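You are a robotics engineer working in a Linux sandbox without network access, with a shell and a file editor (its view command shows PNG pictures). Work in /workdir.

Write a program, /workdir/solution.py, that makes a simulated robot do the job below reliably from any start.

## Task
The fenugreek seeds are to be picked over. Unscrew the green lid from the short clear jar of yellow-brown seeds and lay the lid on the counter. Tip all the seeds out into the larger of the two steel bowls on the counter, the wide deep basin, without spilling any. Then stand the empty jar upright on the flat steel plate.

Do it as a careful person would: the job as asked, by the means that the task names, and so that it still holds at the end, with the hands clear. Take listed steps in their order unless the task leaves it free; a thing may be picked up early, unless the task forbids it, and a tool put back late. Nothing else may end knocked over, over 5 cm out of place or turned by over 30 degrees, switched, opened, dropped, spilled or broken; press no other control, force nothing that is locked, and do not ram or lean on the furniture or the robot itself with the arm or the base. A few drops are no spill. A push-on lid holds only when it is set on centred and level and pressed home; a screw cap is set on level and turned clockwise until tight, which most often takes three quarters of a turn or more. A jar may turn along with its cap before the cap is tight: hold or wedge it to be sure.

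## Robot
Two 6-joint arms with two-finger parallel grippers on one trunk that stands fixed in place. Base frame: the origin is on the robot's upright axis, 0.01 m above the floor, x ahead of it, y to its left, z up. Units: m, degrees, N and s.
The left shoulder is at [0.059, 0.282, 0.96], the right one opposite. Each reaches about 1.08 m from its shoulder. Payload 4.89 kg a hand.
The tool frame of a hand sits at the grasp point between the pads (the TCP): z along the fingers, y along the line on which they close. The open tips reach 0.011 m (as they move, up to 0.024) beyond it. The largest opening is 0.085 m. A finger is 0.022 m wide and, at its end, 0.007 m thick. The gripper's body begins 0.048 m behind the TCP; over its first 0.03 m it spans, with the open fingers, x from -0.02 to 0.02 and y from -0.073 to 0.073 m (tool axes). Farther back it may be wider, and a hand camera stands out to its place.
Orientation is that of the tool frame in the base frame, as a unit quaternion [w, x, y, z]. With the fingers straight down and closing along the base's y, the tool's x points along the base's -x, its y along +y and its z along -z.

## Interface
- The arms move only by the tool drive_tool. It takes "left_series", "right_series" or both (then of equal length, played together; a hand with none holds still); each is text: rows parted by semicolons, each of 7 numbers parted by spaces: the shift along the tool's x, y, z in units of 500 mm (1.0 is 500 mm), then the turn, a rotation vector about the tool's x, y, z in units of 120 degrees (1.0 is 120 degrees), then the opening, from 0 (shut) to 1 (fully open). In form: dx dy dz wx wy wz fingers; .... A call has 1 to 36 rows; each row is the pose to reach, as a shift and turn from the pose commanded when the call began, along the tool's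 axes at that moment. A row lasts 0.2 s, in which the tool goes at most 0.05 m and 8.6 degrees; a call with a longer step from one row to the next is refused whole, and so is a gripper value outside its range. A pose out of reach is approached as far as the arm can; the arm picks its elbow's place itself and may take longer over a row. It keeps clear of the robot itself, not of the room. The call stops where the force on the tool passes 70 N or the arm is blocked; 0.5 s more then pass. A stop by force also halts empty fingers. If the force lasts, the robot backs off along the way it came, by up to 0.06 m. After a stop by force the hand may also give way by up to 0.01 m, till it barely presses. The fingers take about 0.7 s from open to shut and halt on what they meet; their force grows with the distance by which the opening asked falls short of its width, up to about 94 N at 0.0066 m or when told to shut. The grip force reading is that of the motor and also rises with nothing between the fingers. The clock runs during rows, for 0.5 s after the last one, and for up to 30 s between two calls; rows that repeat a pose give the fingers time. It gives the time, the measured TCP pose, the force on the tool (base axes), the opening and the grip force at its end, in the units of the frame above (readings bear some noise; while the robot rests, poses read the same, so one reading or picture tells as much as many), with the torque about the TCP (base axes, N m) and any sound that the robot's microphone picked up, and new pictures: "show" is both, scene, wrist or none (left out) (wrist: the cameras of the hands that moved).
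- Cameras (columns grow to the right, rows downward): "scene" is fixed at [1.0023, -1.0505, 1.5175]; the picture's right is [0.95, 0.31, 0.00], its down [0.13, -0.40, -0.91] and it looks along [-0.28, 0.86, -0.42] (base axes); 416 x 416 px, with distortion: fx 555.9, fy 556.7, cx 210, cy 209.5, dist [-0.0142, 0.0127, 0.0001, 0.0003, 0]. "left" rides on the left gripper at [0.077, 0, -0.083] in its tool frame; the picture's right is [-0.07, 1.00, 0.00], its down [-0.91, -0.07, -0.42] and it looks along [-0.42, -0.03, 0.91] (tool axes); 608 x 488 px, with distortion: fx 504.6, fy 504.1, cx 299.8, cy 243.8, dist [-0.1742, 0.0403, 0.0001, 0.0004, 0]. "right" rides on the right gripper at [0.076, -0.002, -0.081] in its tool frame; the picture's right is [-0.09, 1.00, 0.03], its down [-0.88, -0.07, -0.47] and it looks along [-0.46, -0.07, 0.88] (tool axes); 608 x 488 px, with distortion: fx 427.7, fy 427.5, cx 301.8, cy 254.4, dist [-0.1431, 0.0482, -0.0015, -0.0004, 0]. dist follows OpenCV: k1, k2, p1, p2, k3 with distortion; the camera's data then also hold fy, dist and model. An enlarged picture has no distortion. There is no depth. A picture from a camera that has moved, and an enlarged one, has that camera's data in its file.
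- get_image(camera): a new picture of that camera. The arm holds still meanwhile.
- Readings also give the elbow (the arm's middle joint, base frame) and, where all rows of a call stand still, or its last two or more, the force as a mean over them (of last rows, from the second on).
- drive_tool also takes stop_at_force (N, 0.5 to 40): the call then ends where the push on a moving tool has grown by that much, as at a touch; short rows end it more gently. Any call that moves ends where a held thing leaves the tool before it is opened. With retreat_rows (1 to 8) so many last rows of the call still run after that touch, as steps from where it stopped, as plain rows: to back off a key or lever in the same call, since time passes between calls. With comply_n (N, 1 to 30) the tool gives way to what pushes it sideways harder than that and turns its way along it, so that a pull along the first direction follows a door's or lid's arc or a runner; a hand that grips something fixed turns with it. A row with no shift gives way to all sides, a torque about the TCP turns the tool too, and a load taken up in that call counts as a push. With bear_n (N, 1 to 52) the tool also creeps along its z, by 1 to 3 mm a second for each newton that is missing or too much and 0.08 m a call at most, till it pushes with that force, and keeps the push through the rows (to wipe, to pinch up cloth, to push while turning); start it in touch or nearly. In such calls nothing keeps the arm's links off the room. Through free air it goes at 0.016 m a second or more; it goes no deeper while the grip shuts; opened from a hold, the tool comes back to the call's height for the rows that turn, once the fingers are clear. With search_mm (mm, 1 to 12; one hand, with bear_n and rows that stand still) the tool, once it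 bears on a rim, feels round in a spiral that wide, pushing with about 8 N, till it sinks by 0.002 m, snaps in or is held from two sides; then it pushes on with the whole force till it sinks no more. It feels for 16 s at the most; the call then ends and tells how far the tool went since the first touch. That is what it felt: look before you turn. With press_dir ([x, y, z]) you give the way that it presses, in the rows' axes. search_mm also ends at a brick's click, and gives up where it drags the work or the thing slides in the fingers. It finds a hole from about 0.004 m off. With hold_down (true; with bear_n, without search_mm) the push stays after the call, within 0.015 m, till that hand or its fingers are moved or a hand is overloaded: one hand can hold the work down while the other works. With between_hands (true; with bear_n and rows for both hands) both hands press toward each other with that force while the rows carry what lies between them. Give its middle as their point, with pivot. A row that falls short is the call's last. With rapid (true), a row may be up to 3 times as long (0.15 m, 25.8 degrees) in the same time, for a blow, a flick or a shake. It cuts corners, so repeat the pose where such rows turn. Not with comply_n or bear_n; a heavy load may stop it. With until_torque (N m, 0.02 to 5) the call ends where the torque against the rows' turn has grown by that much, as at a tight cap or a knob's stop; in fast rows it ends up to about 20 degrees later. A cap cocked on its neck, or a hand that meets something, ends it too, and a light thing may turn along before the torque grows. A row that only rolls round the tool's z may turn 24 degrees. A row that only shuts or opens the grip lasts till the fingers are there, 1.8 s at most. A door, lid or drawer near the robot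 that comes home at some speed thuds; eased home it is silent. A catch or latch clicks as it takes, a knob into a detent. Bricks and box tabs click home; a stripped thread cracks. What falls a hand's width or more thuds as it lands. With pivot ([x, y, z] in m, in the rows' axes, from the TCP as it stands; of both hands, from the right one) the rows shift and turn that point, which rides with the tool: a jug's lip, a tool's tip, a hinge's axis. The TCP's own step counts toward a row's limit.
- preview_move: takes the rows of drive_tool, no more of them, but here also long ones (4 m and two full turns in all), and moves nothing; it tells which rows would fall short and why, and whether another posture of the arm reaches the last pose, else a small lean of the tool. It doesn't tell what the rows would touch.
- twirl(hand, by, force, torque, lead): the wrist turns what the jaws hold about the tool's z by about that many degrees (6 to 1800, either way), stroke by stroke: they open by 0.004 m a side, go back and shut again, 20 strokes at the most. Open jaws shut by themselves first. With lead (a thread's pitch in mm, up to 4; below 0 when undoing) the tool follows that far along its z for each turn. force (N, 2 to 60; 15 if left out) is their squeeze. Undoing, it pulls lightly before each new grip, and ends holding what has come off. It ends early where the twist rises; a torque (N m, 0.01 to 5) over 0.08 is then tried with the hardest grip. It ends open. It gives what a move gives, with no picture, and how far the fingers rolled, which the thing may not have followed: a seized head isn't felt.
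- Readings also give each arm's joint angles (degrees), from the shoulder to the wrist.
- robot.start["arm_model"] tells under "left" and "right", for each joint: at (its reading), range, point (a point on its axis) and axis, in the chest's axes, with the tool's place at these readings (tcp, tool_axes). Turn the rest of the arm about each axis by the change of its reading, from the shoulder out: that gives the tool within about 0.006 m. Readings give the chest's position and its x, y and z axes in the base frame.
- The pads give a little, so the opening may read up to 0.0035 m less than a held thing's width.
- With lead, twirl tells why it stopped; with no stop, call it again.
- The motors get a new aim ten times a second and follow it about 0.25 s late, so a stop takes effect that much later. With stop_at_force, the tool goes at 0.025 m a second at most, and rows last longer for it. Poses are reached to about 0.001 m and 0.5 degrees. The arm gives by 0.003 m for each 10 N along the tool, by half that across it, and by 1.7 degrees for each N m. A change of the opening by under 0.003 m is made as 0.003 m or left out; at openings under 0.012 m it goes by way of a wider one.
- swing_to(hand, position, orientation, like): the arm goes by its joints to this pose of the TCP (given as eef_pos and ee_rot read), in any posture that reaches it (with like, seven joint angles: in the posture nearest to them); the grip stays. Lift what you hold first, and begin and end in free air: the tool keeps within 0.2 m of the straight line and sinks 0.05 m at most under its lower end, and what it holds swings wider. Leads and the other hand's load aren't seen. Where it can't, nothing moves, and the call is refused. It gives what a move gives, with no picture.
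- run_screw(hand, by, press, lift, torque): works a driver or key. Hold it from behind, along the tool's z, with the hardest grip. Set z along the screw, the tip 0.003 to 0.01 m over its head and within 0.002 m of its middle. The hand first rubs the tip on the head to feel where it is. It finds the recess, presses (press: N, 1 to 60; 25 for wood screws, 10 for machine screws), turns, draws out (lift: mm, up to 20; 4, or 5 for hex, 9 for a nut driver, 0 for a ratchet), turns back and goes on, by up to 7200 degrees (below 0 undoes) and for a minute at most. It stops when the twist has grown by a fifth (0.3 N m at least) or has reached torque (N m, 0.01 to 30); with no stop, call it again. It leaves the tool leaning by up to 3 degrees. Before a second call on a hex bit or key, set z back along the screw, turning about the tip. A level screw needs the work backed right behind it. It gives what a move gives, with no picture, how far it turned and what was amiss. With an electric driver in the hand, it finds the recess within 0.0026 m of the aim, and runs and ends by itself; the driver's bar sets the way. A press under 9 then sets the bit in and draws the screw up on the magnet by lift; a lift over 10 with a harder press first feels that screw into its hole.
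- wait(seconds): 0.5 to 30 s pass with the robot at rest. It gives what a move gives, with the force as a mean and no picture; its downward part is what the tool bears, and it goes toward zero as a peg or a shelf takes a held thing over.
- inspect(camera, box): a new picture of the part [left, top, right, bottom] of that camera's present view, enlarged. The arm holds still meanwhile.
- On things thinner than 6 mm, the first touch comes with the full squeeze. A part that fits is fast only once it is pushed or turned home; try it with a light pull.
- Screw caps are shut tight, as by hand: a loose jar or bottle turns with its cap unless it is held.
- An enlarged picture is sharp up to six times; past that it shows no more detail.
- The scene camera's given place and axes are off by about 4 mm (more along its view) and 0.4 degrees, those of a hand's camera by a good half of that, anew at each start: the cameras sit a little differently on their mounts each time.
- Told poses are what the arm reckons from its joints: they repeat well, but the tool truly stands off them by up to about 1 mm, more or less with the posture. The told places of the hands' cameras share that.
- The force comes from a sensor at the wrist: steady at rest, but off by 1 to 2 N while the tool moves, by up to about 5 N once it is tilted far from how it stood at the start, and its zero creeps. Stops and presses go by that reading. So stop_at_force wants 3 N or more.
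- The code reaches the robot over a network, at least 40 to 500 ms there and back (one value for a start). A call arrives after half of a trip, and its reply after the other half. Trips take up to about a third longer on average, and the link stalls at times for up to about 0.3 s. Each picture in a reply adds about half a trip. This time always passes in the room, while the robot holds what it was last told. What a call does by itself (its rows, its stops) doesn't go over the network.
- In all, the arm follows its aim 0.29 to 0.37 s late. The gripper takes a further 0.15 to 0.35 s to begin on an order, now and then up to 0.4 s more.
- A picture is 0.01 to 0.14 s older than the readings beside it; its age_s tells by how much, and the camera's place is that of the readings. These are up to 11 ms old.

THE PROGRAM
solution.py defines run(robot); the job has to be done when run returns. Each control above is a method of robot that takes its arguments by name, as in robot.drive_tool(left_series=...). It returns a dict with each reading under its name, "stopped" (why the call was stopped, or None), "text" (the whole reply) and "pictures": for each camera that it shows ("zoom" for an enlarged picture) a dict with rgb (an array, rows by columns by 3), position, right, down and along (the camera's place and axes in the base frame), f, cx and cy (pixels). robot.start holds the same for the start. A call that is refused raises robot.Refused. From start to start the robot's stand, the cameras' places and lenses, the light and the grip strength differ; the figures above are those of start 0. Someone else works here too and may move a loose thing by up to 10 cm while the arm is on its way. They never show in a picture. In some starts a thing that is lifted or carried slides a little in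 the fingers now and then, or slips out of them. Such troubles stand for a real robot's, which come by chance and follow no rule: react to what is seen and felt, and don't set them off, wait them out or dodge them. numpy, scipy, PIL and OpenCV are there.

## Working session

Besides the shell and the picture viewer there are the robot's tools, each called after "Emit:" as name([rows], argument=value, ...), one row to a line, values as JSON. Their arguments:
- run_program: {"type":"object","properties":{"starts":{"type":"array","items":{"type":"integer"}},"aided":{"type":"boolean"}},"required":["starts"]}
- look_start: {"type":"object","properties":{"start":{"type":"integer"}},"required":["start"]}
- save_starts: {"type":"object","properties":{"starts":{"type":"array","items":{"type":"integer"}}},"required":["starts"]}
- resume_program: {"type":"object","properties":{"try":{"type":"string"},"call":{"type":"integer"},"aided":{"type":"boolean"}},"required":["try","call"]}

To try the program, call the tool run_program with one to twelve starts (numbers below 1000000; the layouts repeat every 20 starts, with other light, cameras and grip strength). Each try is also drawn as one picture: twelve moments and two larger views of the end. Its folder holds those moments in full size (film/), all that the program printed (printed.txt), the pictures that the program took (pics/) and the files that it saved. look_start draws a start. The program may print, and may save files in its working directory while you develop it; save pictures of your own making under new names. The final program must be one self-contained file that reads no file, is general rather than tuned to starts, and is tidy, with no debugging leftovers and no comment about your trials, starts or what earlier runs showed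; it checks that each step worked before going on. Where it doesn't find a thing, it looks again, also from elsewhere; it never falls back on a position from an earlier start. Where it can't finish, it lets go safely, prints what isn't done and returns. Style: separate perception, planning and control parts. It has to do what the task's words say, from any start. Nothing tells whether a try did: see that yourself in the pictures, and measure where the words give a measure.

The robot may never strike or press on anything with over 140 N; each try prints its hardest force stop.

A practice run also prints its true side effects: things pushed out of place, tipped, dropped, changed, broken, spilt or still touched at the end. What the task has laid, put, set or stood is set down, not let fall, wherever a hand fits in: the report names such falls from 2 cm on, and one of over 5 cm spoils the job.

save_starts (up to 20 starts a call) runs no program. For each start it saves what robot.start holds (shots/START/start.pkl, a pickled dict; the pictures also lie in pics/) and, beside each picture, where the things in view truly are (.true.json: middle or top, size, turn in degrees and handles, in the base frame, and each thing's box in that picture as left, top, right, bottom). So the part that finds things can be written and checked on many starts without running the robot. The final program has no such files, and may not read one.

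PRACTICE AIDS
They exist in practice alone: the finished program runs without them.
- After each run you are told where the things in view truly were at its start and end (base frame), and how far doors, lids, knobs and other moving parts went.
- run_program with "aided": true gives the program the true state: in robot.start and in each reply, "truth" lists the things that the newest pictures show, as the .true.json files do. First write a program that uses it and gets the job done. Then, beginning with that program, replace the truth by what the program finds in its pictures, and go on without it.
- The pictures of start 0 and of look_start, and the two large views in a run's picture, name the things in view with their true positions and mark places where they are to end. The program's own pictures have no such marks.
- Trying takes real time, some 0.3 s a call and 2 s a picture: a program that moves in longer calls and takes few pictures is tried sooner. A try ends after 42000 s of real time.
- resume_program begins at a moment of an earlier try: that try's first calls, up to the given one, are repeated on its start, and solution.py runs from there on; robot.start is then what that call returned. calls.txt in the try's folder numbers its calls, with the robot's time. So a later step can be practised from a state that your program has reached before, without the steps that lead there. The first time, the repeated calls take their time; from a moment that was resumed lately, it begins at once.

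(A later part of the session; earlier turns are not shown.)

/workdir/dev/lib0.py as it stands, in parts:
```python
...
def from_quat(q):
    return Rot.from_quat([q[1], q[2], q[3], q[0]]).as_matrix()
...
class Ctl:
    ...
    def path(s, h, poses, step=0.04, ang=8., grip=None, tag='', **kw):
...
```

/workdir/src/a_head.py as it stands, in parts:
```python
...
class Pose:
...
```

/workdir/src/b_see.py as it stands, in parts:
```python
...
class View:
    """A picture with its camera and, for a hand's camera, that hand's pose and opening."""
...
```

Emit:
run_program(starts=[3003,3111,3212,3313,3414,3515,3616,3717,3818,3919])

```text
start 3003: the program ran to its end; ended at 208 s after 99 calls; force stops 0; side effects: none; picture: runs/014_start3003/film.png
truly, at the start (base frame, m): fenugreek jar middle [0.729, 0.035, 0.842], turned -96.0 degrees; steel basin middle [0.736, -0.171, 0.845], turned -96.0 degrees; steel plate middle [0.975, -0.111, 0.818], turned -96.0 degrees
truly, at the end (base frame, m): fenugreek jar middle [0.969, -0.107, 0.846], turned -94.0 degrees; steel basin middle [0.736, -0.171, 0.845], turned -96.0 degrees; steel plate middle [0.975, -0.111, 0.818], turned -96.0 degrees; jar lid middle [0.797, 0.165, 0.816], turned -159.0 degrees; steel bowl middle [0.905, -0.35, 0.833], turned -59.0 degrees; steel tumbler middle [1.055, -0.377, 0.853], turned -141.0 degrees; top drawer unit drawer middle [0.764, -0.281, 0.693], slid to 0.0 (shut 0.0, open 0.44); saucepan middle [1.162, 0.172, 0.848], turned -96.0 degrees
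truly, parts that move: top drawer unit drawer slides from 0 (shut) to 440 (open) mm: 0 at the start, 0 to 0 on the way, 0 at the end; kitchen scale tare button slides from 0 (shut) to 2 (open) mm: -0 at the start, -0 to -0 on the way, -0 at the end; right pot cupboard door turns from 0 (shut) to 94 (open) degrees: 0 at the start, 0 to 0 on the way, 0 at the end; second drawer unit drawer slides from 0 (shut) to 440 (open) mm: 0 at the start, 0 to 0 on the way, 0 at the end
Done: getting the lid off the jar and onto the counter.
Done: tipping the seeds into the basin.
Done: standing the jar on the plate.

start 3111: the program ran to its end; ended at 196 s after 105 calls; force stops 0; side effects: none; picture: runs/014_start3111/film.png
truly, at the start (base frame, m): fenugreek jar middle [0.597, 0.207, 0.953], turned -83.0 degrees; steel basin middle [0.655, -0.018, 0.957], turned -83.0 degrees; steel plate middle [0.904, 0.106, 0.926], turned -83.0 degrees; jar lid middle [0.597, 0.207, 0.986], turned -83.0 degrees
truly, at the end (base frame, m): fenugreek jar middle [0.899, 0.107, 0.958], turned -86.0 degrees; steel basin middle [0.655, -0.018, 0.957], turned -83.0 degrees; steel plate middle [0.904, 0.106, 0.926], turned -83.0 degrees; jar lid middle [0.666, 0.333, 0.924], turned -123.0 degrees; steel bowl middle [0.913, -0.104, 0.943], turned -61.0 degrees; steel tumbler middle [1.043, -0.167, 0.966], turned -65.0 degrees; top drawer unit drawer middle [0.713, -0.132, 0.785], slid to 0.0 (shut 0.0, open 0.497)
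truly, parts that move: top drawer unit drawer slides from 0 (shut) to 497 (open) mm: 0 at the start, 0 to 0 on the way, 0 at the end; second drawer unit drawer slides from 0 (shut) to 497 (open) mm: 0 at the start, 0 to 0 on the way, 0 at the end
Done: getting the lid off the jar and onto the counter.
Done: tipping the seeds into the basin.
Done: standing the jar on the plate.

start 3212: the program ran to its end; ended at 199 s after 105 calls; force stops 0; side effects: none; picture: runs/014_start3212/film.png
truly, at the start (base frame, m): fenugreek jar middle [0.655, 0.18, 0.98], turned -83.0 degrees; steel basin middle [0.714, -0.049, 0.983], turned -83.0 degrees; steel plate middle [0.968, 0.078, 0.952], turned -83.0 degrees; jar lid middle [0.655, 0.18, 1.013], turned -83.0 degrees
truly, at the end (base frame, m): fenugreek jar middle [0.968, 0.079, 0.984], turned -83.0 degrees; steel basin middle [0.714, -0.049, 0.983], turned -83.0 degrees; steel plate middle [0.968, 0.078, 0.952], turned -83.0 degrees; jar lid middle [0.724, 0.308, 0.95], turned -113.0 degrees; steel bowl middle [0.926, -0.182, 0.97], turned -57.0 degrees
truly, parts that move: top drawer unit drawer slides from 0 (shut) to 507 (open) mm: 0 at the start, 0 to 0 on the way, 0 at the end
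Done: getting the lid off the jar and onto the counter.
Done: tipping the seeds into the basin.
Done: standing the jar on the plate.

start 3313: the program ran to its end; ended at 217 s after 105 calls; force stops 0; side effects: none; picture: runs/014_start3313/film.png
truly, at the start (base frame, m): fenugreek jar middle [0.707, 0.164, 0.867], turned -85.0 degrees; steel basin middle [0.753, -0.041, 0.87], turned -85.0 degrees; steel plate middle [0.982, 0.065, 0.842], turned -85.0 degrees; jar lid middle [0.707, 0.164, 0.896], turned -85.0 degrees
truly, at the end (base frame, m): fenugreek jar middle [0.983, 0.066, 0.87], turned -88.0 degrees; steel basin middle [0.753, -0.041, 0.87], turned -85.0 degrees; steel plate middle [0.982, 0.065, 0.842], turned -85.0 degrees; jar lid middle [0.774, 0.295, 0.84], turned -114.0 degrees; steel bowl middle [0.956, -0.193, 0.857], turned -96.0 degrees; steel tumbler middle [1.113, -0.184, 0.878], turned -136.0 degrees; top drawer unit drawer middle [0.802, -0.146, 0.714], slid to 0.0 (shut 0.0, open 0.45); saucepan middle [1.116, 0.384, 0.872], turned -85.0 degrees
truly, parts that move: top drawer unit drawer slides from 0 (shut) to 450 (open) mm: 0 at the start, 0 to 0 on the way, 0 at the end; kitchen scale tare button slides from 0 (shut) to 2 (open) mm: -0 at the start, -0 to -0 on the way, -0 at the end; second drawer unit drawer slides from 0 (shut) to 450 (open) mm: 0 at the start, 0 to 0 on the way, 0 at the end; right pot cupboard door turns from 0 (shut) to 94 (open) degrees: 0 at the start, 0 to 0 on the way, 0 at the end
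Done: getting the lid off the jar and onto the counter.
Done: tipping the seeds into the basin.
Done: standing the jar on the plate.

start 3414: the program ran to its end; ended at 204 s after 98 calls; force stops 0; side effects: none; picture: runs/014_start3414/film.png
truly, at the start (base frame, m): fenugreek jar middle [0.634, 0.056, 0.952], turned -95.0 degrees; steel basin middle [0.647, -0.173, 0.955], turned -95.0 degrees; steel plate middle [0.911, -0.101, 0.925], turned -95.0 degrees; jar lid middle [0.634, 0.056, 0.984], turned -95.0 degrees
truly, at the end (base frame, m): fenugreek jar middle [0.913, -0.102, 0.956], turned -96.0 degrees; steel basin middle [0.647, -0.173, 0.955], turned -95.0 degrees; steel plate middle [0.911, -0.101, 0.925], turned -95.0 degrees; jar lid middle [0.7, 0.186, 0.923], turned -151.0 degrees; steel bowl middle [0.911, -0.369, 0.942], turned -58.0 degrees; top drawer unit drawer middle [0.68, -0.294, 0.785], slid to 0.0 (shut 0.0, open 0.49); funnel middle [1.115, -0.315, 0.96], turned 5.0 degrees; saucepan middle [1.112, 0.218, 0.958], turned -95.0 degrees
truly, parts that move: top drawer unit drawer slides from 0 (shut) to 490 (open) mm: 0 at the start, 0 to 0 on the way, 0 at the end; kitchen scale tare button slides from 0 (shut) to 2 (open) mm: -0 at the start, -0 to -0 on the way, -0 at the end; second drawer unit drawer slides from 0 (shut) to 490 (open) mm: 0 at the start, 0 to 0 on the way, 0 at the end
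Done: getting the lid off the jar and onto the counter.
Done: tipping the seeds into the basin.
Done: standing the jar on the plate.

start 3515: the program ran to its end; ended at 220 s after 105 calls; force stops 0; side effects: none; picture: runs/014_start3515/film.png
truly, at the start (base frame, m): fenugreek jar middle [0.681, 0.168, 0.876], turned -85.0 degrees; steel basin middle [0.727, -0.037, 0.879], turned -85.0 degrees; steel plate middle [0.956, 0.068, 0.851], turned -85.0 degrees; jar lid middle [0.681, 0.168, 0.905], turned -85.0 degrees
truly, at the end (base frame, m): fenugreek jar middle [0.955, 0.068, 0.88], turned -84.0 degrees; steel basin middle [0.727, -0.037, 0.879], turned -85.0 degrees; steel plate middle [0.956, 0.068, 0.851], turned -85.0 degrees; jar lid middle [0.749, 0.297, 0.849], turned -115.0 degrees; steel bowl middle [0.933, -0.142, 0.867], turned -80.0 degrees; steel tumbler middle [1.089, -0.171, 0.887], turned -75.0 degrees; top drawer unit drawer middle [0.776, -0.143, 0.723], slid to 0.0 (shut 0.0, open 0.45); saucepan middle [1.091, 0.387, 0.882], turned -85.0 degrees
truly, parts that move: top drawer unit drawer slides from 0 (shut) to 450 (open) mm: 0 at the start, 0 to 0 on the way, 0 at the end; second drawer unit drawer slides from 0 (shut) to 450 (open) mm: 0 at the start, 0 to 0 on the way, 0 at the end; right pot cupboard door turns from 0 (shut) to 94 (open) degrees: 0 at the start, 0 to 0 on the way, 0 at the end
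Done: getting the lid off the jar and onto the counter.
Done: tipping the seeds into the basin.
Done: standing the jar on the plate.

start 3616: the program ran to its end; ended at 204 s after 105 calls; force stops 0; side effects: none; picture: runs/014_start3616/film.png
truly, at the start (base frame, m): fenugreek jar middle [0.71, 0.189, 0.851], turned -86.0 degrees; steel basin middle [0.753, -0.015, 0.854], turned -86.0 degrees; steel plate middle [0.98, 0.085, 0.827], turned -86.0 degrees; jar lid middle [0.71, 0.189, 0.88], turned -86.0 degrees
truly, at the end (base frame, m): fenugreek jar middle [0.978, 0.085, 0.855], turned -89.0 degrees; steel basin middle [0.753, -0.015, 0.854], turned -86.0 degrees; steel plate middle [0.98, 0.085, 0.827], turned -86.0 degrees; jar lid middle [0.777, 0.315, 0.825], turned -127.0 degrees; steel bowl middle [1.025, -0.136, 0.842], turned -125.0 degrees; top drawer unit drawer middle [0.799, -0.119, 0.7], slid to 0.0 (shut 0.0, open 0.445); saucepan middle [1.118, 0.399, 0.857], turned -86.0 degrees; strainer middle [0.937, -0.254, 0.836], turned 148.0 degrees
truly, parts that move: top drawer unit drawer slides from 0 (shut) to 445 (open) mm: 0 at the start, 0 to 0 on the way, 0 at the end; right pot cupboard door turns from 0 (shut) to 94 (open) degrees: 0 at the start, 0 to 0 on the way, 0 at the end; second drawer unit drawer slides from 0 (shut) to 445 (open) mm: 0 at the start, 0 to 0 on the way, 0 at the end
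Done: getting the lid off the jar and onto the counter.
Done: tipping the seeds into the basin.
Done: standing the jar on the plate.

start 3717: the program ran to its end; ended at 274 s after 137 calls; force stops 0; side effects: none; picture: runs/014_start3717/film.png
truly, at the start (base frame, m): fenugreek jar middle [0.695, 0.11, 0.854], turned -86.0 degrees; steel basin middle [0.738, -0.094, 0.857], turned -86.0 degrees; steel plate middle [0.966, 0.007, 0.829], turned -86.0 degrees; jar lid middle [0.695, 0.11, 0.883], turned -86.0 degrees
truly, at the end (base frame, m): fenugreek jar middle [0.963, 0.009, 0.858], turned -51.0 degrees; steel basin middle [0.738, -0.094, 0.857], turned -86.0 degrees; steel plate middle [0.966, 0.007, 0.829], turned -86.0 degrees; jar lid middle [0.756, 0.229, 0.827], turned 42.0 degrees; steel bowl middle [1.01, -0.251, 0.845], turned -56.0 degrees; saucepan middle [1.103, 0.322, 0.86], turned -86.0 degrees; top drawer unit drawer middle [0.784, -0.199, 0.702], slid to 0.0 (shut 0.0, open 0.446)
truly, parts that move: top drawer unit drawer slides from 0 (shut) to 446 (open) mm: 0 at the start, 0 to 0 on the way, 0 at the end; kitchen scale tare button slides from 0 (shut) to 2 (open) mm: -0 at the start, -0 to -0 on the way, -0 at the end; right pot cupboard door turns from 0 (shut) to 94 (open) degrees: 0 at the start, 0 to 0 on the way, 0 at the end; second drawer unit drawer slides from 0 (shut) to 446 (open) mm: 0 at the start, 0 to 0 on the way, 0 at the end
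Done: getting the lid off the jar and onto the counter.
Trouble: the jar is not where it was.
Done: tipping the seeds into the basin.
Done: standing the jar on the plate.

start 3818: the program ran to its end; ended at 278 s after 141 calls; force stops 0; side effects: none; picture: runs/014_start3818/film.png
truly, at the start (base frame, m): fenugreek jar middle [0.632, 0.114, 0.967], turned -88.0 degrees; steel basin middle [0.673, -0.117, 0.97], turned -88.0 degrees; steel plate middle [0.933, -0.011, 0.939], turned -88.0 degrees; jar lid middle [0.632, 0.114, 0.999], turned -88.0 degrees
truly, at the end (base frame, m): fenugreek jar middle [0.923, -0.011, 0.971], turned -89.0 degrees; steel basin middle [0.673, -0.117, 0.97], turned -88.0 degrees; steel plate middle [0.933, -0.011, 0.939], turned -88.0 degrees; jar lid middle [0.7, 0.235, 0.937], turned -160.0 degrees; steel bowl middle [0.843, -0.27, 0.956], turned -92.0 degrees; top drawer unit drawer middle [0.721, -0.236, 0.796], slid to 0.0 (shut 0.0, open 0.502)
truly, parts that move: top drawer unit drawer slides from 0 (shut) to 502 (open) mm: 0 at the start, 0 to 0 on the way, 0 at the end
Trouble: the lid is not between the fingers.
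Done: getting the lid off the jar and onto the counter.
Done: tipping the seeds into the basin.
Done: standing the jar on the plate.

start 3919: the program ran to its end; ended at 208 s after 99 calls; force stops 0; side effects: none; picture: runs/014_start3919/film.png
truly, at the start (base frame, m): fenugreek jar middle [0.643, 0.123, 0.981], turned -87.0 degrees; steel basin middle [0.687, -0.11, 0.984], turned -87.0 degrees; steel plate middle [0.949, -0.001, 0.953], turned -87.0 degrees; jar lid middle [0.643, 0.123, 1.014], turned -87.0 degrees
truly, at the end (base frame, m): fenugreek jar middle [0.947, -0.002, 0.985], turned -89.0 degrees; steel basin middle [0.687, -0.11, 0.984], turned -87.0 degrees; steel plate middle [0.949, -0.001, 0.953], turned -87.0 degrees; jar lid middle [0.712, 0.254, 0.951], turned -167.0 degrees; steel bowl middle [0.93, -0.228, 0.971], turned -84.0 degrees
truly, parts that move: top drawer unit drawer slides from 0 (shut) to 508 (open) mm: 0 at the start, 0 to 0 on the way, 0 at the end
Done: getting the lid off the jar and onto the counter.
Done: tipping the seeds into the basin.
Done: standing the jar on the plate.
```

```bash
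cd /workdir && awk '/take_jar/{f=1} f' runs/014_start3717/log.txt | head -32 | cut -c1-170; echo; sed -n 1,50p runs/014_start3818/log.txt | cut -c1-170; ls runs/014_start3818/pics | head -50; cat dev/m.py dev/fin.py
```

```text
88 move<take_jar<pour_seeds 180.9 r [0.5461, -0.2458, 1.0903] F [3.1, 0.1, -2.4] w 0.0852 [-16  -5 111 -22 -45 -29] 
89 swing<take_jar<pour_seeds 187.4 l [0.621, 0.1503, 1.055] F [1.5, -1.2, 1.7] w 0.0852 [  6   7 125 185  71 166] 
90 look<sight<sight_jar left 
91 move<take_jar<pour_seeds 190.0 l [0.6295, 0.145, 0.9044] F [1.1, -1.2, 2.5] w 0.0852 [  6  30 129 212  71 166] 
92 look<sight<sight_jar left 
93 set_opening<release<let_go 191.5 l [0.6294, 0.1451, 0.9043] F [0.9, -1.6, 2.2] w 0.0852 [  6  30 129 212  71 166] 
94 withdraw<let_go 193.6 l [0.5727, 0.1772, 0.95] F [0.9, -1.5, 1.6] w 0.0852 [  2  17 139 208  67 163] 
95 withdraw<let_go 195.1 l [0.527, 0.1991, 1.0196] F [1.0, -1.2, 1.7] w 0.0852 [ -2  -3 144 192  64 161] 
96 set_opening<release<let_go 196.2 r [0.5461, -0.2457, 1.0903] F [2.2, -0.6, -2.7] w 0.0852 [-16  -5 111 -22 -45 -29] 
97 swing<survey 200.8 l [0.5601, 0.2398, 1.1875] F [0.1, -0.8, -0.3] w 0.0852 [  4  -1  87  93  87 -21] 
98 swing<survey 202.2 r [0.4698, -0.1999, 1.1569] F [2.6, -1.3, -2.2] w 0.0852 [ -2 -15 106 -35 -65 -17] 
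99 look<survey left 
100 look<survey right 
101 survey scene 
102 move<take_jar<pour_seeds 205.4 r [0.5462, -0.2466, 1.0904] F [2.7, -0.8, -2.1] w 0.0852 [-17  -4 110 -22 -45 -29] 
103 swing<take_jar<pour_seeds 210.2 l [0.6133, 0.1452, 1.0551] F [1.5, -1.4, 1.4] w 0.0852 [  6   7 126 186  71 166] 
104 look<sight<sight_jar left 
105 move<take_jar<pour_seeds 212.6 l [0.6214, 0.1398, 0.9047] F [1.6, -1.6, 1.6] w 0.0852 [  7  29 130 212  71 166] 
106 look<sight<sight_jar left 
107 move<creep<take_jar 217.5 l [0.6824, 0.106, 0.8538] F [0.8, -1.4, 2.0] w 0.0852 [ 10  41 118 212  74 168] 
108 set_opening<grip<take_jar 219.2 l [0.6824, 0.1059, 0.8539] F [1.1, -1.7, 2.5] w 0.0616 [ 10  41 118 212  74 168] 
109 look<take_jar<pour_seeds left 
110 move<take_jar<pour_seeds 222.5 l [0.6826, 0.1056, 0.9733] F [0.6, -1.5, 1.0] w 0.0616 [ 10  26 117 196  74 168] 
111 move<carry_to<pour_seeds 225.6 l [0.7337, -0.0945, 0.9723] F [1.2, -1.3, 0.5] w 0.0616 [ 24  41  89 184  75 169] 
112 look<sight<carry_to left 
113 look<sight<carry_to right 
114 look<pour_seeds left 
115 move<pour_seeds 229.3 l [0.7984, -0.0669, 0.9628] F [1.3, -1.6, 0.8] w 0.0616 [ 19  49  84 195  69 120] 
116 move<pour_seeds 232.2 l [0.801, -0.0813, 0.9631] F [1.6, -1.1, 0.9] w 0.0616 [ 20  55  80 210  68  69] 
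117 move<pour_seeds 235.3 l [0.789, -0.09, 0.9681] F [2.0, -1.4, 1.0] w 0.0616 [ 20  56  80 217  68  51] 
118 move<pour_seeds 238.8 l [0.7656, -0.0985, 0.993] F [2.0, -1.5, 1.0] w 0.0616 [ 22  56  82 225  70  29] 
119 move<pour_seeds 242.2 l [0.7442, -0.1017, 1.0227] F [1.7, -1.4, 2.1] w 0.0616 [ 23  55  83 232  70   6] 

1 swing<survey 1.7 l [0.5605, 0.2398, 1.2612] F [-0.1, 0.3, -0.1] w 0.0853 [  4   0  74  82  87 -21] 
2 swing<survey 5.8 r [0.4697, -0.2005, 1.2315] F [-0.7, -0.4, 1.8] w 0.0853 [ -3 -14  94 -46 -64 -18] 
3 look<survey left 
4 look<survey right 
5 survey scene 
6 swing<survey 9.0 l [0.5802, 0.0798, 1.2612] F [-0.4, 0.5, 0.0] w 0.0853 [22 13 62 84 92 11] 
7 swing<survey 10.4 r [0.4697, -0.3004, 1.2318] F [0.3, -0.6, 2.0] w 0.0853 [-22 -23 102 -45 -58 -19] 
8 look<survey left 
9 look<survey right 
10 survey scene 
11 move<sight_lid<measure_heights 16.4 l [0.6246, 0.1125, 1.0789] F [0.1, 0.3, -0.1] w 0.0853 [  16   19   77   96   90 -134] 
12 look<sight_lid<measure_heights left 
13 set_opening<measure_heights<remove_lid 18.6 l [0.6247, 0.1123, 1.079] F [0.2, 0.6, 0.1] w 0.0 [  17   19   77   96   90 -133] 
14 move<feel_height<measure_heights 19.6 l [0.6336, 0.1187, 1.0781] F [0.2, -0.1, -0.1] w 0.0 [  16   20   76   96   90 -134] 
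15 move<creep<touch_down 21.7 l [0.6336, 0.1187, 1.0497] F [0.5, 0.2, 0.7] w 0.0 [  16   20   79  100   90 -134] 
16 feel<touch_down<feel_height 25.0 l [0.6344, 0.1187, 1.0313] F [0.1, 0.5, 1.2] w 0.0 [  16   21   81  102   90 -134] stopped in row 13
17 feel<touch_down<feel_height 26.4 l [0.6344, 0.1187, 1.0313] F [0.6, 0.4, 1.1] w 0.0 [  16   21   81  102   90 -134] stopped in row 4 
18 move<feel_height<measure_heights 27.6 l [0.6329, 0.1184, 1.0786] F [0.1, 0.4, -0.2] w 0.0 [  16   20   76   96   90 -134] 
19 move<feel_height<measure_heights 29.5 l [0.6996, 0.2325, 1.0787] F [0.3, 0.2, 0.2] w 0.0 [   5   22   72   95   90 -145] 
20 move<creep<touch_down 35.2 l [0.6995, 0.2335, 0.9625] F [0.2, 0.2, 0.5] w 0.0 [   5   26   85  111   90 -145] 
21 feel<touch_down<feel_height 37.4 l [0.6995, 0.2335, 0.9522] F [0.3, 0.6, 1.4] w 0.0 [   5   26   86  112   90 -145] stopped in row 7 
22 feel<touch_down<feel_height 38.7 l [0.6995, 0.2335, 0.9522] F [0.2, 0.4, 1.1] w 0.0 [   5   26   86  112   90 -145] stopped in row 3 
23 move<feel_height<measure_heights 40.6 l [0.7003, 0.2314, 1.0784] F [0.1, -0.1, -0.2] w 0.0 [   5   23   72   94   90 -146] 
24 set_opening<release<measure_heights 42.6 l [0.7003, 0.2314, 1.0785] F [-0.2, 0.3, -0.1] w 0.0853 [   5   23   72   94   90 -146] 
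25 move<sight_lid<centre_over_lid 44.5 l [0.634, 0.1189, 1.078] F [0.1, 0.1, -0.1] w 0.0853 [  16   20   76   96   90 -134] 
26 look<sight_lid<centre_over_lid left 
27 move<sight_lid<centre_over_lid 50.1 l [0.632, 0.1167, 1.0784] F [-0.2, 0.4, -0.1] w 0.0853 [16 20 76 96 90 40] 
28 look<sight_lid<centre_over_lid left 
29 move<sight_lid<centre_over_lid 55.7 l [0.6294, 0.1114, 1.0786] F [0.1, 0.5, 0.1] w 0.0853 [  16   20   76   96   90 -134] 
30 look<sight_lid<centre_over_lid left 
31 move<grip_lid<remove_lid 57.1 l [0.6302, 0.1143, 1.0788] F [0.1, 0.1, 0.3] w 0.0853 [  16   20   76   96   90 -134] 
32 move<creep<grip_lid 60.7 l [0.6306, 0.1151, 1.0097] F [-0.7, 0.3, 0.3] w 0.0853 [  16   21   84  105   90 -134] 
33 look<grip_lid<remove_lid left 
34 set_opening<release<let_go 62.1 l [0.6306, 0.1151, 1.0099] F [-0.5, 0.4, 0.3] w 0.0853 [  16   21   84  105   90 -134] 
35 withdraw<let_go 64.2 l [0.6301, 0.114, 1.09] F [0.0, 0.5, -0.3] w 0.0853 [  16   20   75   94   90 -134] 
36 withdraw<let_go 65.7 l [0.5859, 0.139, 1.1277] F [-0.4, -0.1, -0.1] w 0.0853 [  15   12   79   91   90 -135] 
37 set_opening<release<let_go 66.7 r [0.4697, -0.3002, 1.2318] F [0.0, -1.3, 2.1] w 0.0853 [-21 -23 102 -45 -58 -19] 
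38 swing<survey 70.0 l [0.5601, 0.2401, 1.2611] F [-0.3, 0.2, -0.3] w 0.0853 [  4   0  74  82  87 -21] 
39 swing<survey 71.5 r [0.4703, -0.1997, 1.2316] F [-0.7, -1.1, 1.4] w 0.0853 [ -3 -14  94 -46 -64 -18] 
40 look<survey left 
41 look<survey right 
42 survey scene 
43 swing<survey 74.6 l [0.5803, 0.0795, 1.2616] F [-0.3, 0.4, -0.4] w 0.0853 [22 12 62 84 92 11] 
44 swing<survey 76.0 r [0.4698, -0.2994, 1.2319] F [0.2, -0.1, 2.2] w 0.0853 [-21 -22 101 -45 -58 -19] 
45 look<survey left 
46 look<survey right 
47 survey scene 
48 move<sight_lid<measure_heights 82.0 l [0.6267, 0.1135, 1.0785] F [0.3, 0.5, 0.1] w 0.0853 [  16   19   76   96   90 -133] 
49 look<sight_lid<measure_heights left 
50 set_opening<measure_heights<remove_lid 84.3 l [0.6267, 0.1136, 1.0784] F [0.4, 0.2, 0.4] w 0.0 [  16   19   77   96   90 -134] 
000_left.json
000_left.png
000_right.json
000_right.png
000_scene.json
000_scene.png
004_left.json
004_left.png
005_right.json
005_right.png
006_scene.json
006_scene.png
009_left.json
009_left.png
010_right.json
010_right.png
011_scene.json
011_scene.png
014_left.json
014_left.png
032_left.json
032_left.png
035_left.json
035_left.png
038_left.json
038_left.png
042_left.json
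042_left.png
050_left.json
050_left.png
051_right.json
051_right.png
053_scene.json
053_scene.png
056_left.json
056_left.png
057_right.json
057_right.png
058_scene.json
058_scene.png
061_left.json
061_left.png
079_left.json
079_left.png
082_left.json
082_left.png
084_left.json
084_left.png
088_left.json
088_left.png
import sys,glob
from PIL import Image, ImageDraw
# usage: m.py out cols width files...
out,cols,W=sys.argv[1],int(sys.argv[2]),int(sys.argv[3]); fs=sys.argv[4:]
ims=[Image.open(f).convert('RGB') for f in fs]
ims=[im.resize((int(im.width*k),int(im.height*k)),Image.LANCZOS) for im in ims for k in [min(W/im.width,W*0.81/im.height)]]
H=max(i.height for i in ims)
M=Image.new('RGB',(W*cols,H*((len(ims)+cols-1)//cols)))
for i,im in enumerate(ims):
    ImageDraw.Draw(im).text((2,2),fs[i].replace('runs/','').replace('/pics',''),fill=(255,255,0))
    M.paste(im,(i%cols*W,i//cols*H))
M.save(out)
import sys,glob,os
fs=[]
for d in sys.argv[1:]:
    looks=[l for l in open(d+'/log.txt') if ' F [' not in l]
    pics=[f for f in sorted(glob.glob(d+'/pics/*.png')) if '/000_' not in f]
    last=lambda key:[p for l,p in zip(looks,pics) if key in l][-1]
    fs+=[last('shake_out'),last('look<pour_seeds right'),pics[-1]]
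os.system('python dev/m.py dev/a.png 6 320 '+' '.join(fs))
```

```bash
cd /workdir && cat > dev/pics.py <<'E'
import glob, json, pickle, sys, numpy as np
from PIL import Image
sys.path.insert(0,'/workdir')
src=''.join(open(f).read() for f in sorted(glob.glob('/workdir/src/[a-e]_*.py')))
exec(src)
def looks(d):
    """(call number, label, picture path, reply) for each picture taken"""
    L={n:r for n,_,_,r in pickle.load(open(d+'/log.pkl','rb'))}
    lines=[l for l in open(d+'/log.txt') if ' F [' not in l]
    pics=[f for f in sorted(glob.glob(d+'/pics/*.png')) if '/000_' not in f]
    return [(int(l.split()[0]),' '.join(l.split()[1:3]),p,L[int(l.split()[0])]) for l,p in zip(lines,pics)], L
def view(p,L=None,n=None):
    j=json.load(open(p[:-4]+'.json')); j['rgb']=np.array(Image.open(p).convert('RGB'))
    side='left' if 'left' in p[-9:] else 'right' if 'right' in p[-10:] else None
    if side and L:
        r=next(L[k] for k in range(n,0,-1) if side+'_ee_rot' in L[k])
        w,x,y,z=r[side+'_ee_rot']
        return View(j,Pose(np.array(r[side+'_eef_pos']),Rotation.from_quat([x,y,z,w]).as_matrix()),r[side+'_gripper_width'])
    return View(j)
E
python - <<'E'
exec(open('dev/pics.py').read())
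import os
a,_=looks('runs/014_start3717'); b,_=looks('runs/014_start3818')
print([(n,l) for n,l,p,r in a]); 
fs=[p for n,l,p,r in a if n in(3,4,5,90,92,106)]+[p for n,l,p,r in b if n in(3,4,8,9,30,33)]
os.system('python dev/m.py dev/a.png 3 608 '+' '.join(fs))
E
sed -n 1,88p runs/014_start3717/log.txt | cut -c1-170 | awk 'NR>20'
```

```text
[(3, 'look<survey left'), (4, 'look<survey right'), (5, 'survey scene'), (7, 'look<sight_lid<measure_heights left'), (21, 'look<sight_lid<centre_over_lid left'), (23, 'look<sight_lid<centre_over_lid left'), (25, 'look<sight_lid<centre_over_lid left'), (28, 'look<grip_lid<remove_lid left'), (87, 'look<sight<lay_lid left'), (90, 'look<sight<sight_jar left'), (92, 'look<sight<sight_jar left'), (99, 'look<survey left'), (100, 'look<survey right'), (101, 'survey scene'), (104, 'look<sight<sight_jar left'), (106, 'look<sight<sight_jar left'), (109, 'look<take_jar<pour_seeds left'), (112, 'look<sight<carry_to left'), (113, 'look<sight<carry_to right'), (114, 'look<pour_seeds left'), (120, 'look<shake_out<pour_seeds left'), (122, 'look<pour_seeds right'), (124, 'look<sight<carry_to left'), (126, 'look<sight<carry_to left'), (136, 'look<sight<sight_jar left'), (137, 'look<sight<stand_jar left')]
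21 look<sight_lid<centre_over_lid left 
22 move<sight_lid<centre_over_lid 43.2 l [0.6929, 0.1085, 0.9535] F [-0.1, -0.4, -0.1] w 0.0848 [ 15  32  77 109  90  39] 
23 look<sight_lid<centre_over_lid left 
24 move<sight_lid<centre_over_lid 48.8 l [0.6955, 0.11, 0.9528] F [-0.3, -1.0, 0.2] w 0.0848 [  15   32   77  109   90 -135] 
25 look<sight_lid<centre_over_lid left 
26 move<grip_lid<remove_lid 50.3 l [0.6948, 0.1093, 0.9532] F [0.0, -0.3, 0.6] w 0.0848 [  15   32   77  109   90 -135] 
27 move<creep<grip_lid 53.5 l [0.6945, 0.1095, 0.8949] F [0.0, -0.5, 0.5] w 0.0848 [  15   35   81  116   90 -135] 
28 look<grip_lid<remove_lid left 
29 set_opening<grip<grip_lid 55.5 l [0.6944, 0.1094, 0.8951] F [0.3, -0.6, 0.4] w 0.06 [  15   35   82  116   90 -135] 
30 move<hold_jar<remove_lid 59.0 r [0.5908, 0.0618, 0.9146] F [3.6, -0.6, -3.4] w 0.0852 [ 35  30  99  20 -99   3] 
31 move<creep<hold_jar 65.7 r [0.6904, 0.1074, 0.8551] F [2.8, -0.1, -3.1] w 0.0852 [ 33  46  81  18 -97   2] 
32 set_opening<grip<hold_jar 67.4 r [0.6899, 0.1078, 0.8552] F [0.7, 1.6, -2.5] w 0.0616 [ 33  46  81  18 -97   2] 
33 set_opening<release<unscrew 69.0 l [0.6944, 0.1093, 0.8948] F [0.1, -0.5, 0.3] w 0.072 [  15   34   82  116   90 -135] 
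34 move<unscrew<remove_lid 70.8 l [0.6938, 0.1098, 0.8947] F [-0.5, -0.4, 0.8] w 0.072 [  15   35   82  116   90 -170] 
35 set_opening<grip<unscrew 72.3 l [0.6937, 0.1095, 0.8951] F [-0.4, -2.3, 1.3] w 0.0592 [  15   35   82  116   90 -170] 
36 move<unscrew<remove_lid 75.0 l [0.6943, 0.1086, 0.8959] F [2.3, -4.0, 2.4] w 0.0592 [ 15  35  82 116  90 -99] 
37 set_opening<release<unscrew 77.0 l [0.6947, 0.1083, 0.8961] F [-0.2, -0.4, -0.1] w 0.0712 [ 15  35  81 116  90 -99] 
38 move<unscrew<remove_lid 79.7 l [0.6936, 0.1105, 0.895] F [-0.1, -0.5, 0.9] w 0.0712 [  15   34   82  116   90 -170] 
39 set_opening<grip<unscrew 81.4 l [0.6938, 0.1098, 0.8956] F [-0.6, -2.7, 1.5] w 0.06 [  15   34   82  116   90 -170] 
40 move<unscrew<remove_lid 84.0 l [0.6948, 0.1085, 0.8963] F [0.3, -4.4, 2.3] w 0.06 [  15   35   81  116   90 -100] 
41 set_opening<release<unscrew 86.4 l [0.6951, 0.1077, 0.8966] F [-0.2, -0.3, 0.7] w 0.072 [  15   35   81  116   90 -100] 
42 move<unscrew<remove_lid 89.1 l [0.6934, 0.1114, 0.8958] F [-0.4, -1.2, 0.1] w 0.072 [  15   34   82  116   90 -169] 
43 set_opening<grip<unscrew 90.6 l [0.6934, 0.1102, 0.8968] F [-0.3, -3.5, 2.4] w 0.06 [  15   34   82  116   90 -169] 
44 move<unscrew<remove_lid 93.2 l [0.6941, 0.1089, 0.8975] F [0.7, -6.7, 1.2] w 0.06 [  15   34   82  116   90 -100] 
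45 feel<unscrew<remove_lid 94.7 l [0.6943, 0.1098, 0.8986] F [-0.4, -3.0, 0.0] w 0.06 [  15   34   82  116   90 -100] stopped in row 4 
46 move<unscrew<remove_lid 95.8 l [0.694, 0.1099, 0.8979] F [0.8, -3.4, 1.0] w 0.06 [  15   34   81  116   90 -100] 
47 set_opening<release<unscrew 97.2 l [0.6946, 0.1107, 0.8973] F [-0.2, 0.0, 0.6] w 0.0727 [  15   35   81  115   90 -100] 
48 move<unscrew<remove_lid 99.9 l [0.6936, 0.1094, 0.8975] F [-0.2, -0.5, -0.2] w 0.0727 [  15   34   82  116   90 -170] 
49 set_opening<grip<unscrew 101.6 l [0.694, 0.1106, 0.8976] F [-0.4, 2.2, 1.6] w 0.0595 [  15   34   82  116   90 -170] 
50 move<unscrew<remove_lid 104.3 l [0.6945, 0.109, 0.8983] F [0.7, 2.3, 2.1] w 0.0595 [  15   34   81  116   90 -100] 
51 feel<unscrew<remove_lid 106.3 l [0.6946, 0.109, 0.9052] F [0.1, 0.2, -0.1] w 0.0595 [  15   34   81  115   90 -100] stopped in row 7 
52 move<unscrew<remove_lid 107.8 l [0.6939, 0.109, 0.8987] F [1.5, 1.9, 2.4] w 0.0595 [  15   34   81  116   90 -100] 
53 set_opening<release<unscrew 109.3 l [0.6932, 0.1081, 0.8977] F [0.6, -1.0, 0.7] w 0.072 [  15   34   81  116   90 -100] 
54 move<unscrew<remove_lid 112.0 l [0.6946, 0.1092, 0.8984] F [0.3, -0.5, -0.2] w 0.0725 [  15   34   81  116   90 -170] 
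55 set_opening<grip<unscrew 113.6 l [0.6949, 0.1101, 0.899] F [0.2, 1.6, 1.8] w 0.06 [  15   34   81  116   90 -170] 
56 move<unscrew<remove_lid 116.3 l [0.6902, 0.1093, 0.8985] F [-13.6, 5.8, 3.9] w 0.0595 [  15   34   81  114   90 -105] 
57 feel<unscrew<remove_lid 117.9 l [0.6902, 0.1097, 0.9] F [0.3, 1.8, -0.4] w 0.0595 [  15   34   81  114   90 -105] stopped in row 4 
58 move<unscrew<remove_lid 119.2 l [0.6917, 0.1097, 0.8991] F [-8.5, 2.6, 2.4] w 0.0595 [  15   34   81  114   90 -103] 
59 set_opening<release<unscrew 120.7 l [0.6943, 0.1095, 0.8991] F [-0.2, -0.7, -0.1] w 0.0712 [ 15  34  81 115  90 -99] 
60 move<unscrew<remove_lid 123.3 l [0.6941, 0.1079, 0.8988] F [1.8, -3.4, 0.5] w 0.0716 [  15   34   81  116   90 -170] 
61 set_opening<grip<unscrew 125.0 l [0.6941, 0.1051, 0.901] F [-0.2, -12.2, 4.0] w 0.06 [  15   34   81  116   89 -170] 
62 move<unscrew<remove_lid 127.8 l [0.6923, 0.1116, 0.9005] F [-8.4, -5.7, 9.0] w 0.06 [  15   34   82  115   90 -100] 
63 feel<unscrew<remove_lid 129.6 l [0.6925, 0.112, 0.9023] F [-2.4, -2.2, 0.1] w 0.06 [  15   34   81  114   90 -100] stopped in row 5 
64 move<unscrew<remove_lid 130.8 l [0.6943, 0.1113, 0.9004] F [-6.9, -0.2, 4.7] w 0.06 [ 15  34  81 116  90 -99] 
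65 set_opening<release<unscrew 132.3 l [0.6957, 0.1111, 0.8983] F [-0.3, -0.7, 0.3] w 0.0727 [  15   34   82  116   90 -100] 
66 move<unscrew<remove_lid 135.0 l [0.6945, 0.1095, 0.8996] F [0.4, -1.2, 0.3] w 0.0727 [  15   34   81  116   90 -170] 
67 set_opening<grip<unscrew 136.7 l [0.6941, 0.1059, 0.9014] F [-1.6, -10.1, 5.2] w 0.0592 [  15   34   81  116   89 -169] 
68 move<unscrew<remove_lid 139.3 l [0.6929, 0.1107, 0.9015] F [-8.6, -6.8, 12.2] w 0.0595 [  15   34   81  115   90 -100] 
69 feel<unscrew<remove_lid 141.0 l [0.6934, 0.111, 0.9021] F [-1.6, -2.2, 1.1] w 0.0592 [  15   34   81  115   90 -100] stopped in row 5 
70 move<unscrew<remove_lid 142.2 l [0.6946, 0.1112, 0.9015] F [-4.3, -1.2, 7.4] w 0.0592 [  15   34   81  115   90 -100] 
71 set_opening<release<unscrew 144.6 l [0.6938, 0.1108, 0.9015] F [0.4, -0.6, 0.3] w 0.0712 [  15   34   81  115   90 -100] 
72 move<unscrew<remove_lid 147.3 l [0.6967, 0.1101, 0.8965] F [2.2, -1.5, 2.2] w 0.0712 [  15   35   81  116   90 -170] 
73 set_opening<grip<unscrew 148.9 l [0.696, 0.1068, 0.8991] F [1.4, -8.4, 6.9] w 0.06 [  15   34   81  116   89 -169] 
74 move<unscrew<remove_lid 151.6 l [0.6937, 0.1116, 0.8994] F [-2.0, -2.4, 9.4] w 0.06 [  15   34   81  115   91 -101] 
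75 feel<unscrew<remove_lid 155.1 l [0.6941, 0.1125, 0.9211] F [-0.1, -0.6, -0.1] w 0.06 [  15   33   80  112   91 -100] 
76 move<lay_lid<remove_lid 157.6 l [0.7599, 0.2371, 0.9208] F [-0.4, -0.4, 0.5] w 0.0595 [   4   36   76  111   91 -111] 
77 move<creep<touch_down 161.3 l [0.7602, 0.2372, 0.8545] F [-0.4, -0.2, 0.6] w 0.0595 [   4   40   80  119   91 -111] 
78 feel<touch_down<lay_lid 164.1 l [0.7603, 0.2368, 0.8409] F [-0.6, -0.1, 1.5] w 0.0595 [   4   40   80  120   91 -111] stopped in row 11
79 feel<touch_down<lay_lid 165.5 l [0.7603, 0.2368, 0.8409] F [-0.4, -0.6, 0.8] w 0.0595 [   4   40   80  120   91 -111] stopped in row 3 
80 set_opening<release<lay_lid 167.0 l [0.7604, 0.2368, 0.8409] F [-0.5, -0.3, 0.4] w 0.0852 [   4   40   80  120   91 -111] 
81 set_opening<release<let_go 168.0 l [0.7604, 0.2368, 0.8409] F [-0.1, -0.5, 0.2] w 0.0852 [   4   40   80  120   91 -111] 
82 withdraw<let_go<lay_lid 170.1 l [0.7606, 0.2364, 0.9208] F [-0.3, -0.3, 0.0] w 0.0852 [   4   36   75  111   91 -111] 
83 withdraw<let_go<lay_lid 171.8 l [0.7119, 0.2489, 1.0199] F [0.3, -0.3, 0.3] w 0.0852 [   4   25   77  102   91 -111] 
84 set_opening<release<let_go 173.7 r [0.6981, 0.1108, 0.856] F [3.0, -0.5, -3.2] w 0.0852 [ 30  46  80  18 -90   1] 
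85 withdraw<let_go<lay_lid 175.8 r [0.6329, 0.0721, 0.8811] F [3.0, 0.1, -3.1] w 0.0852 [ 30  36  95  22 -90   1] 
86 withdraw<let_go<lay_lid 177.5 r [0.5946, 0.0393, 0.9795] F [3.0, -0.2, -3.4] w 0.0852 [ 29  22  99  13 -89   0] 
87 look<sight<lay_lid left 
88 move<take_jar<pour_seeds 180.9 r [0.5461, -0.2458, 1.0903] F [3.1, 0.1, -2.4] w 0.0852 [-16  -5 111 -22 -45 -29] 
```

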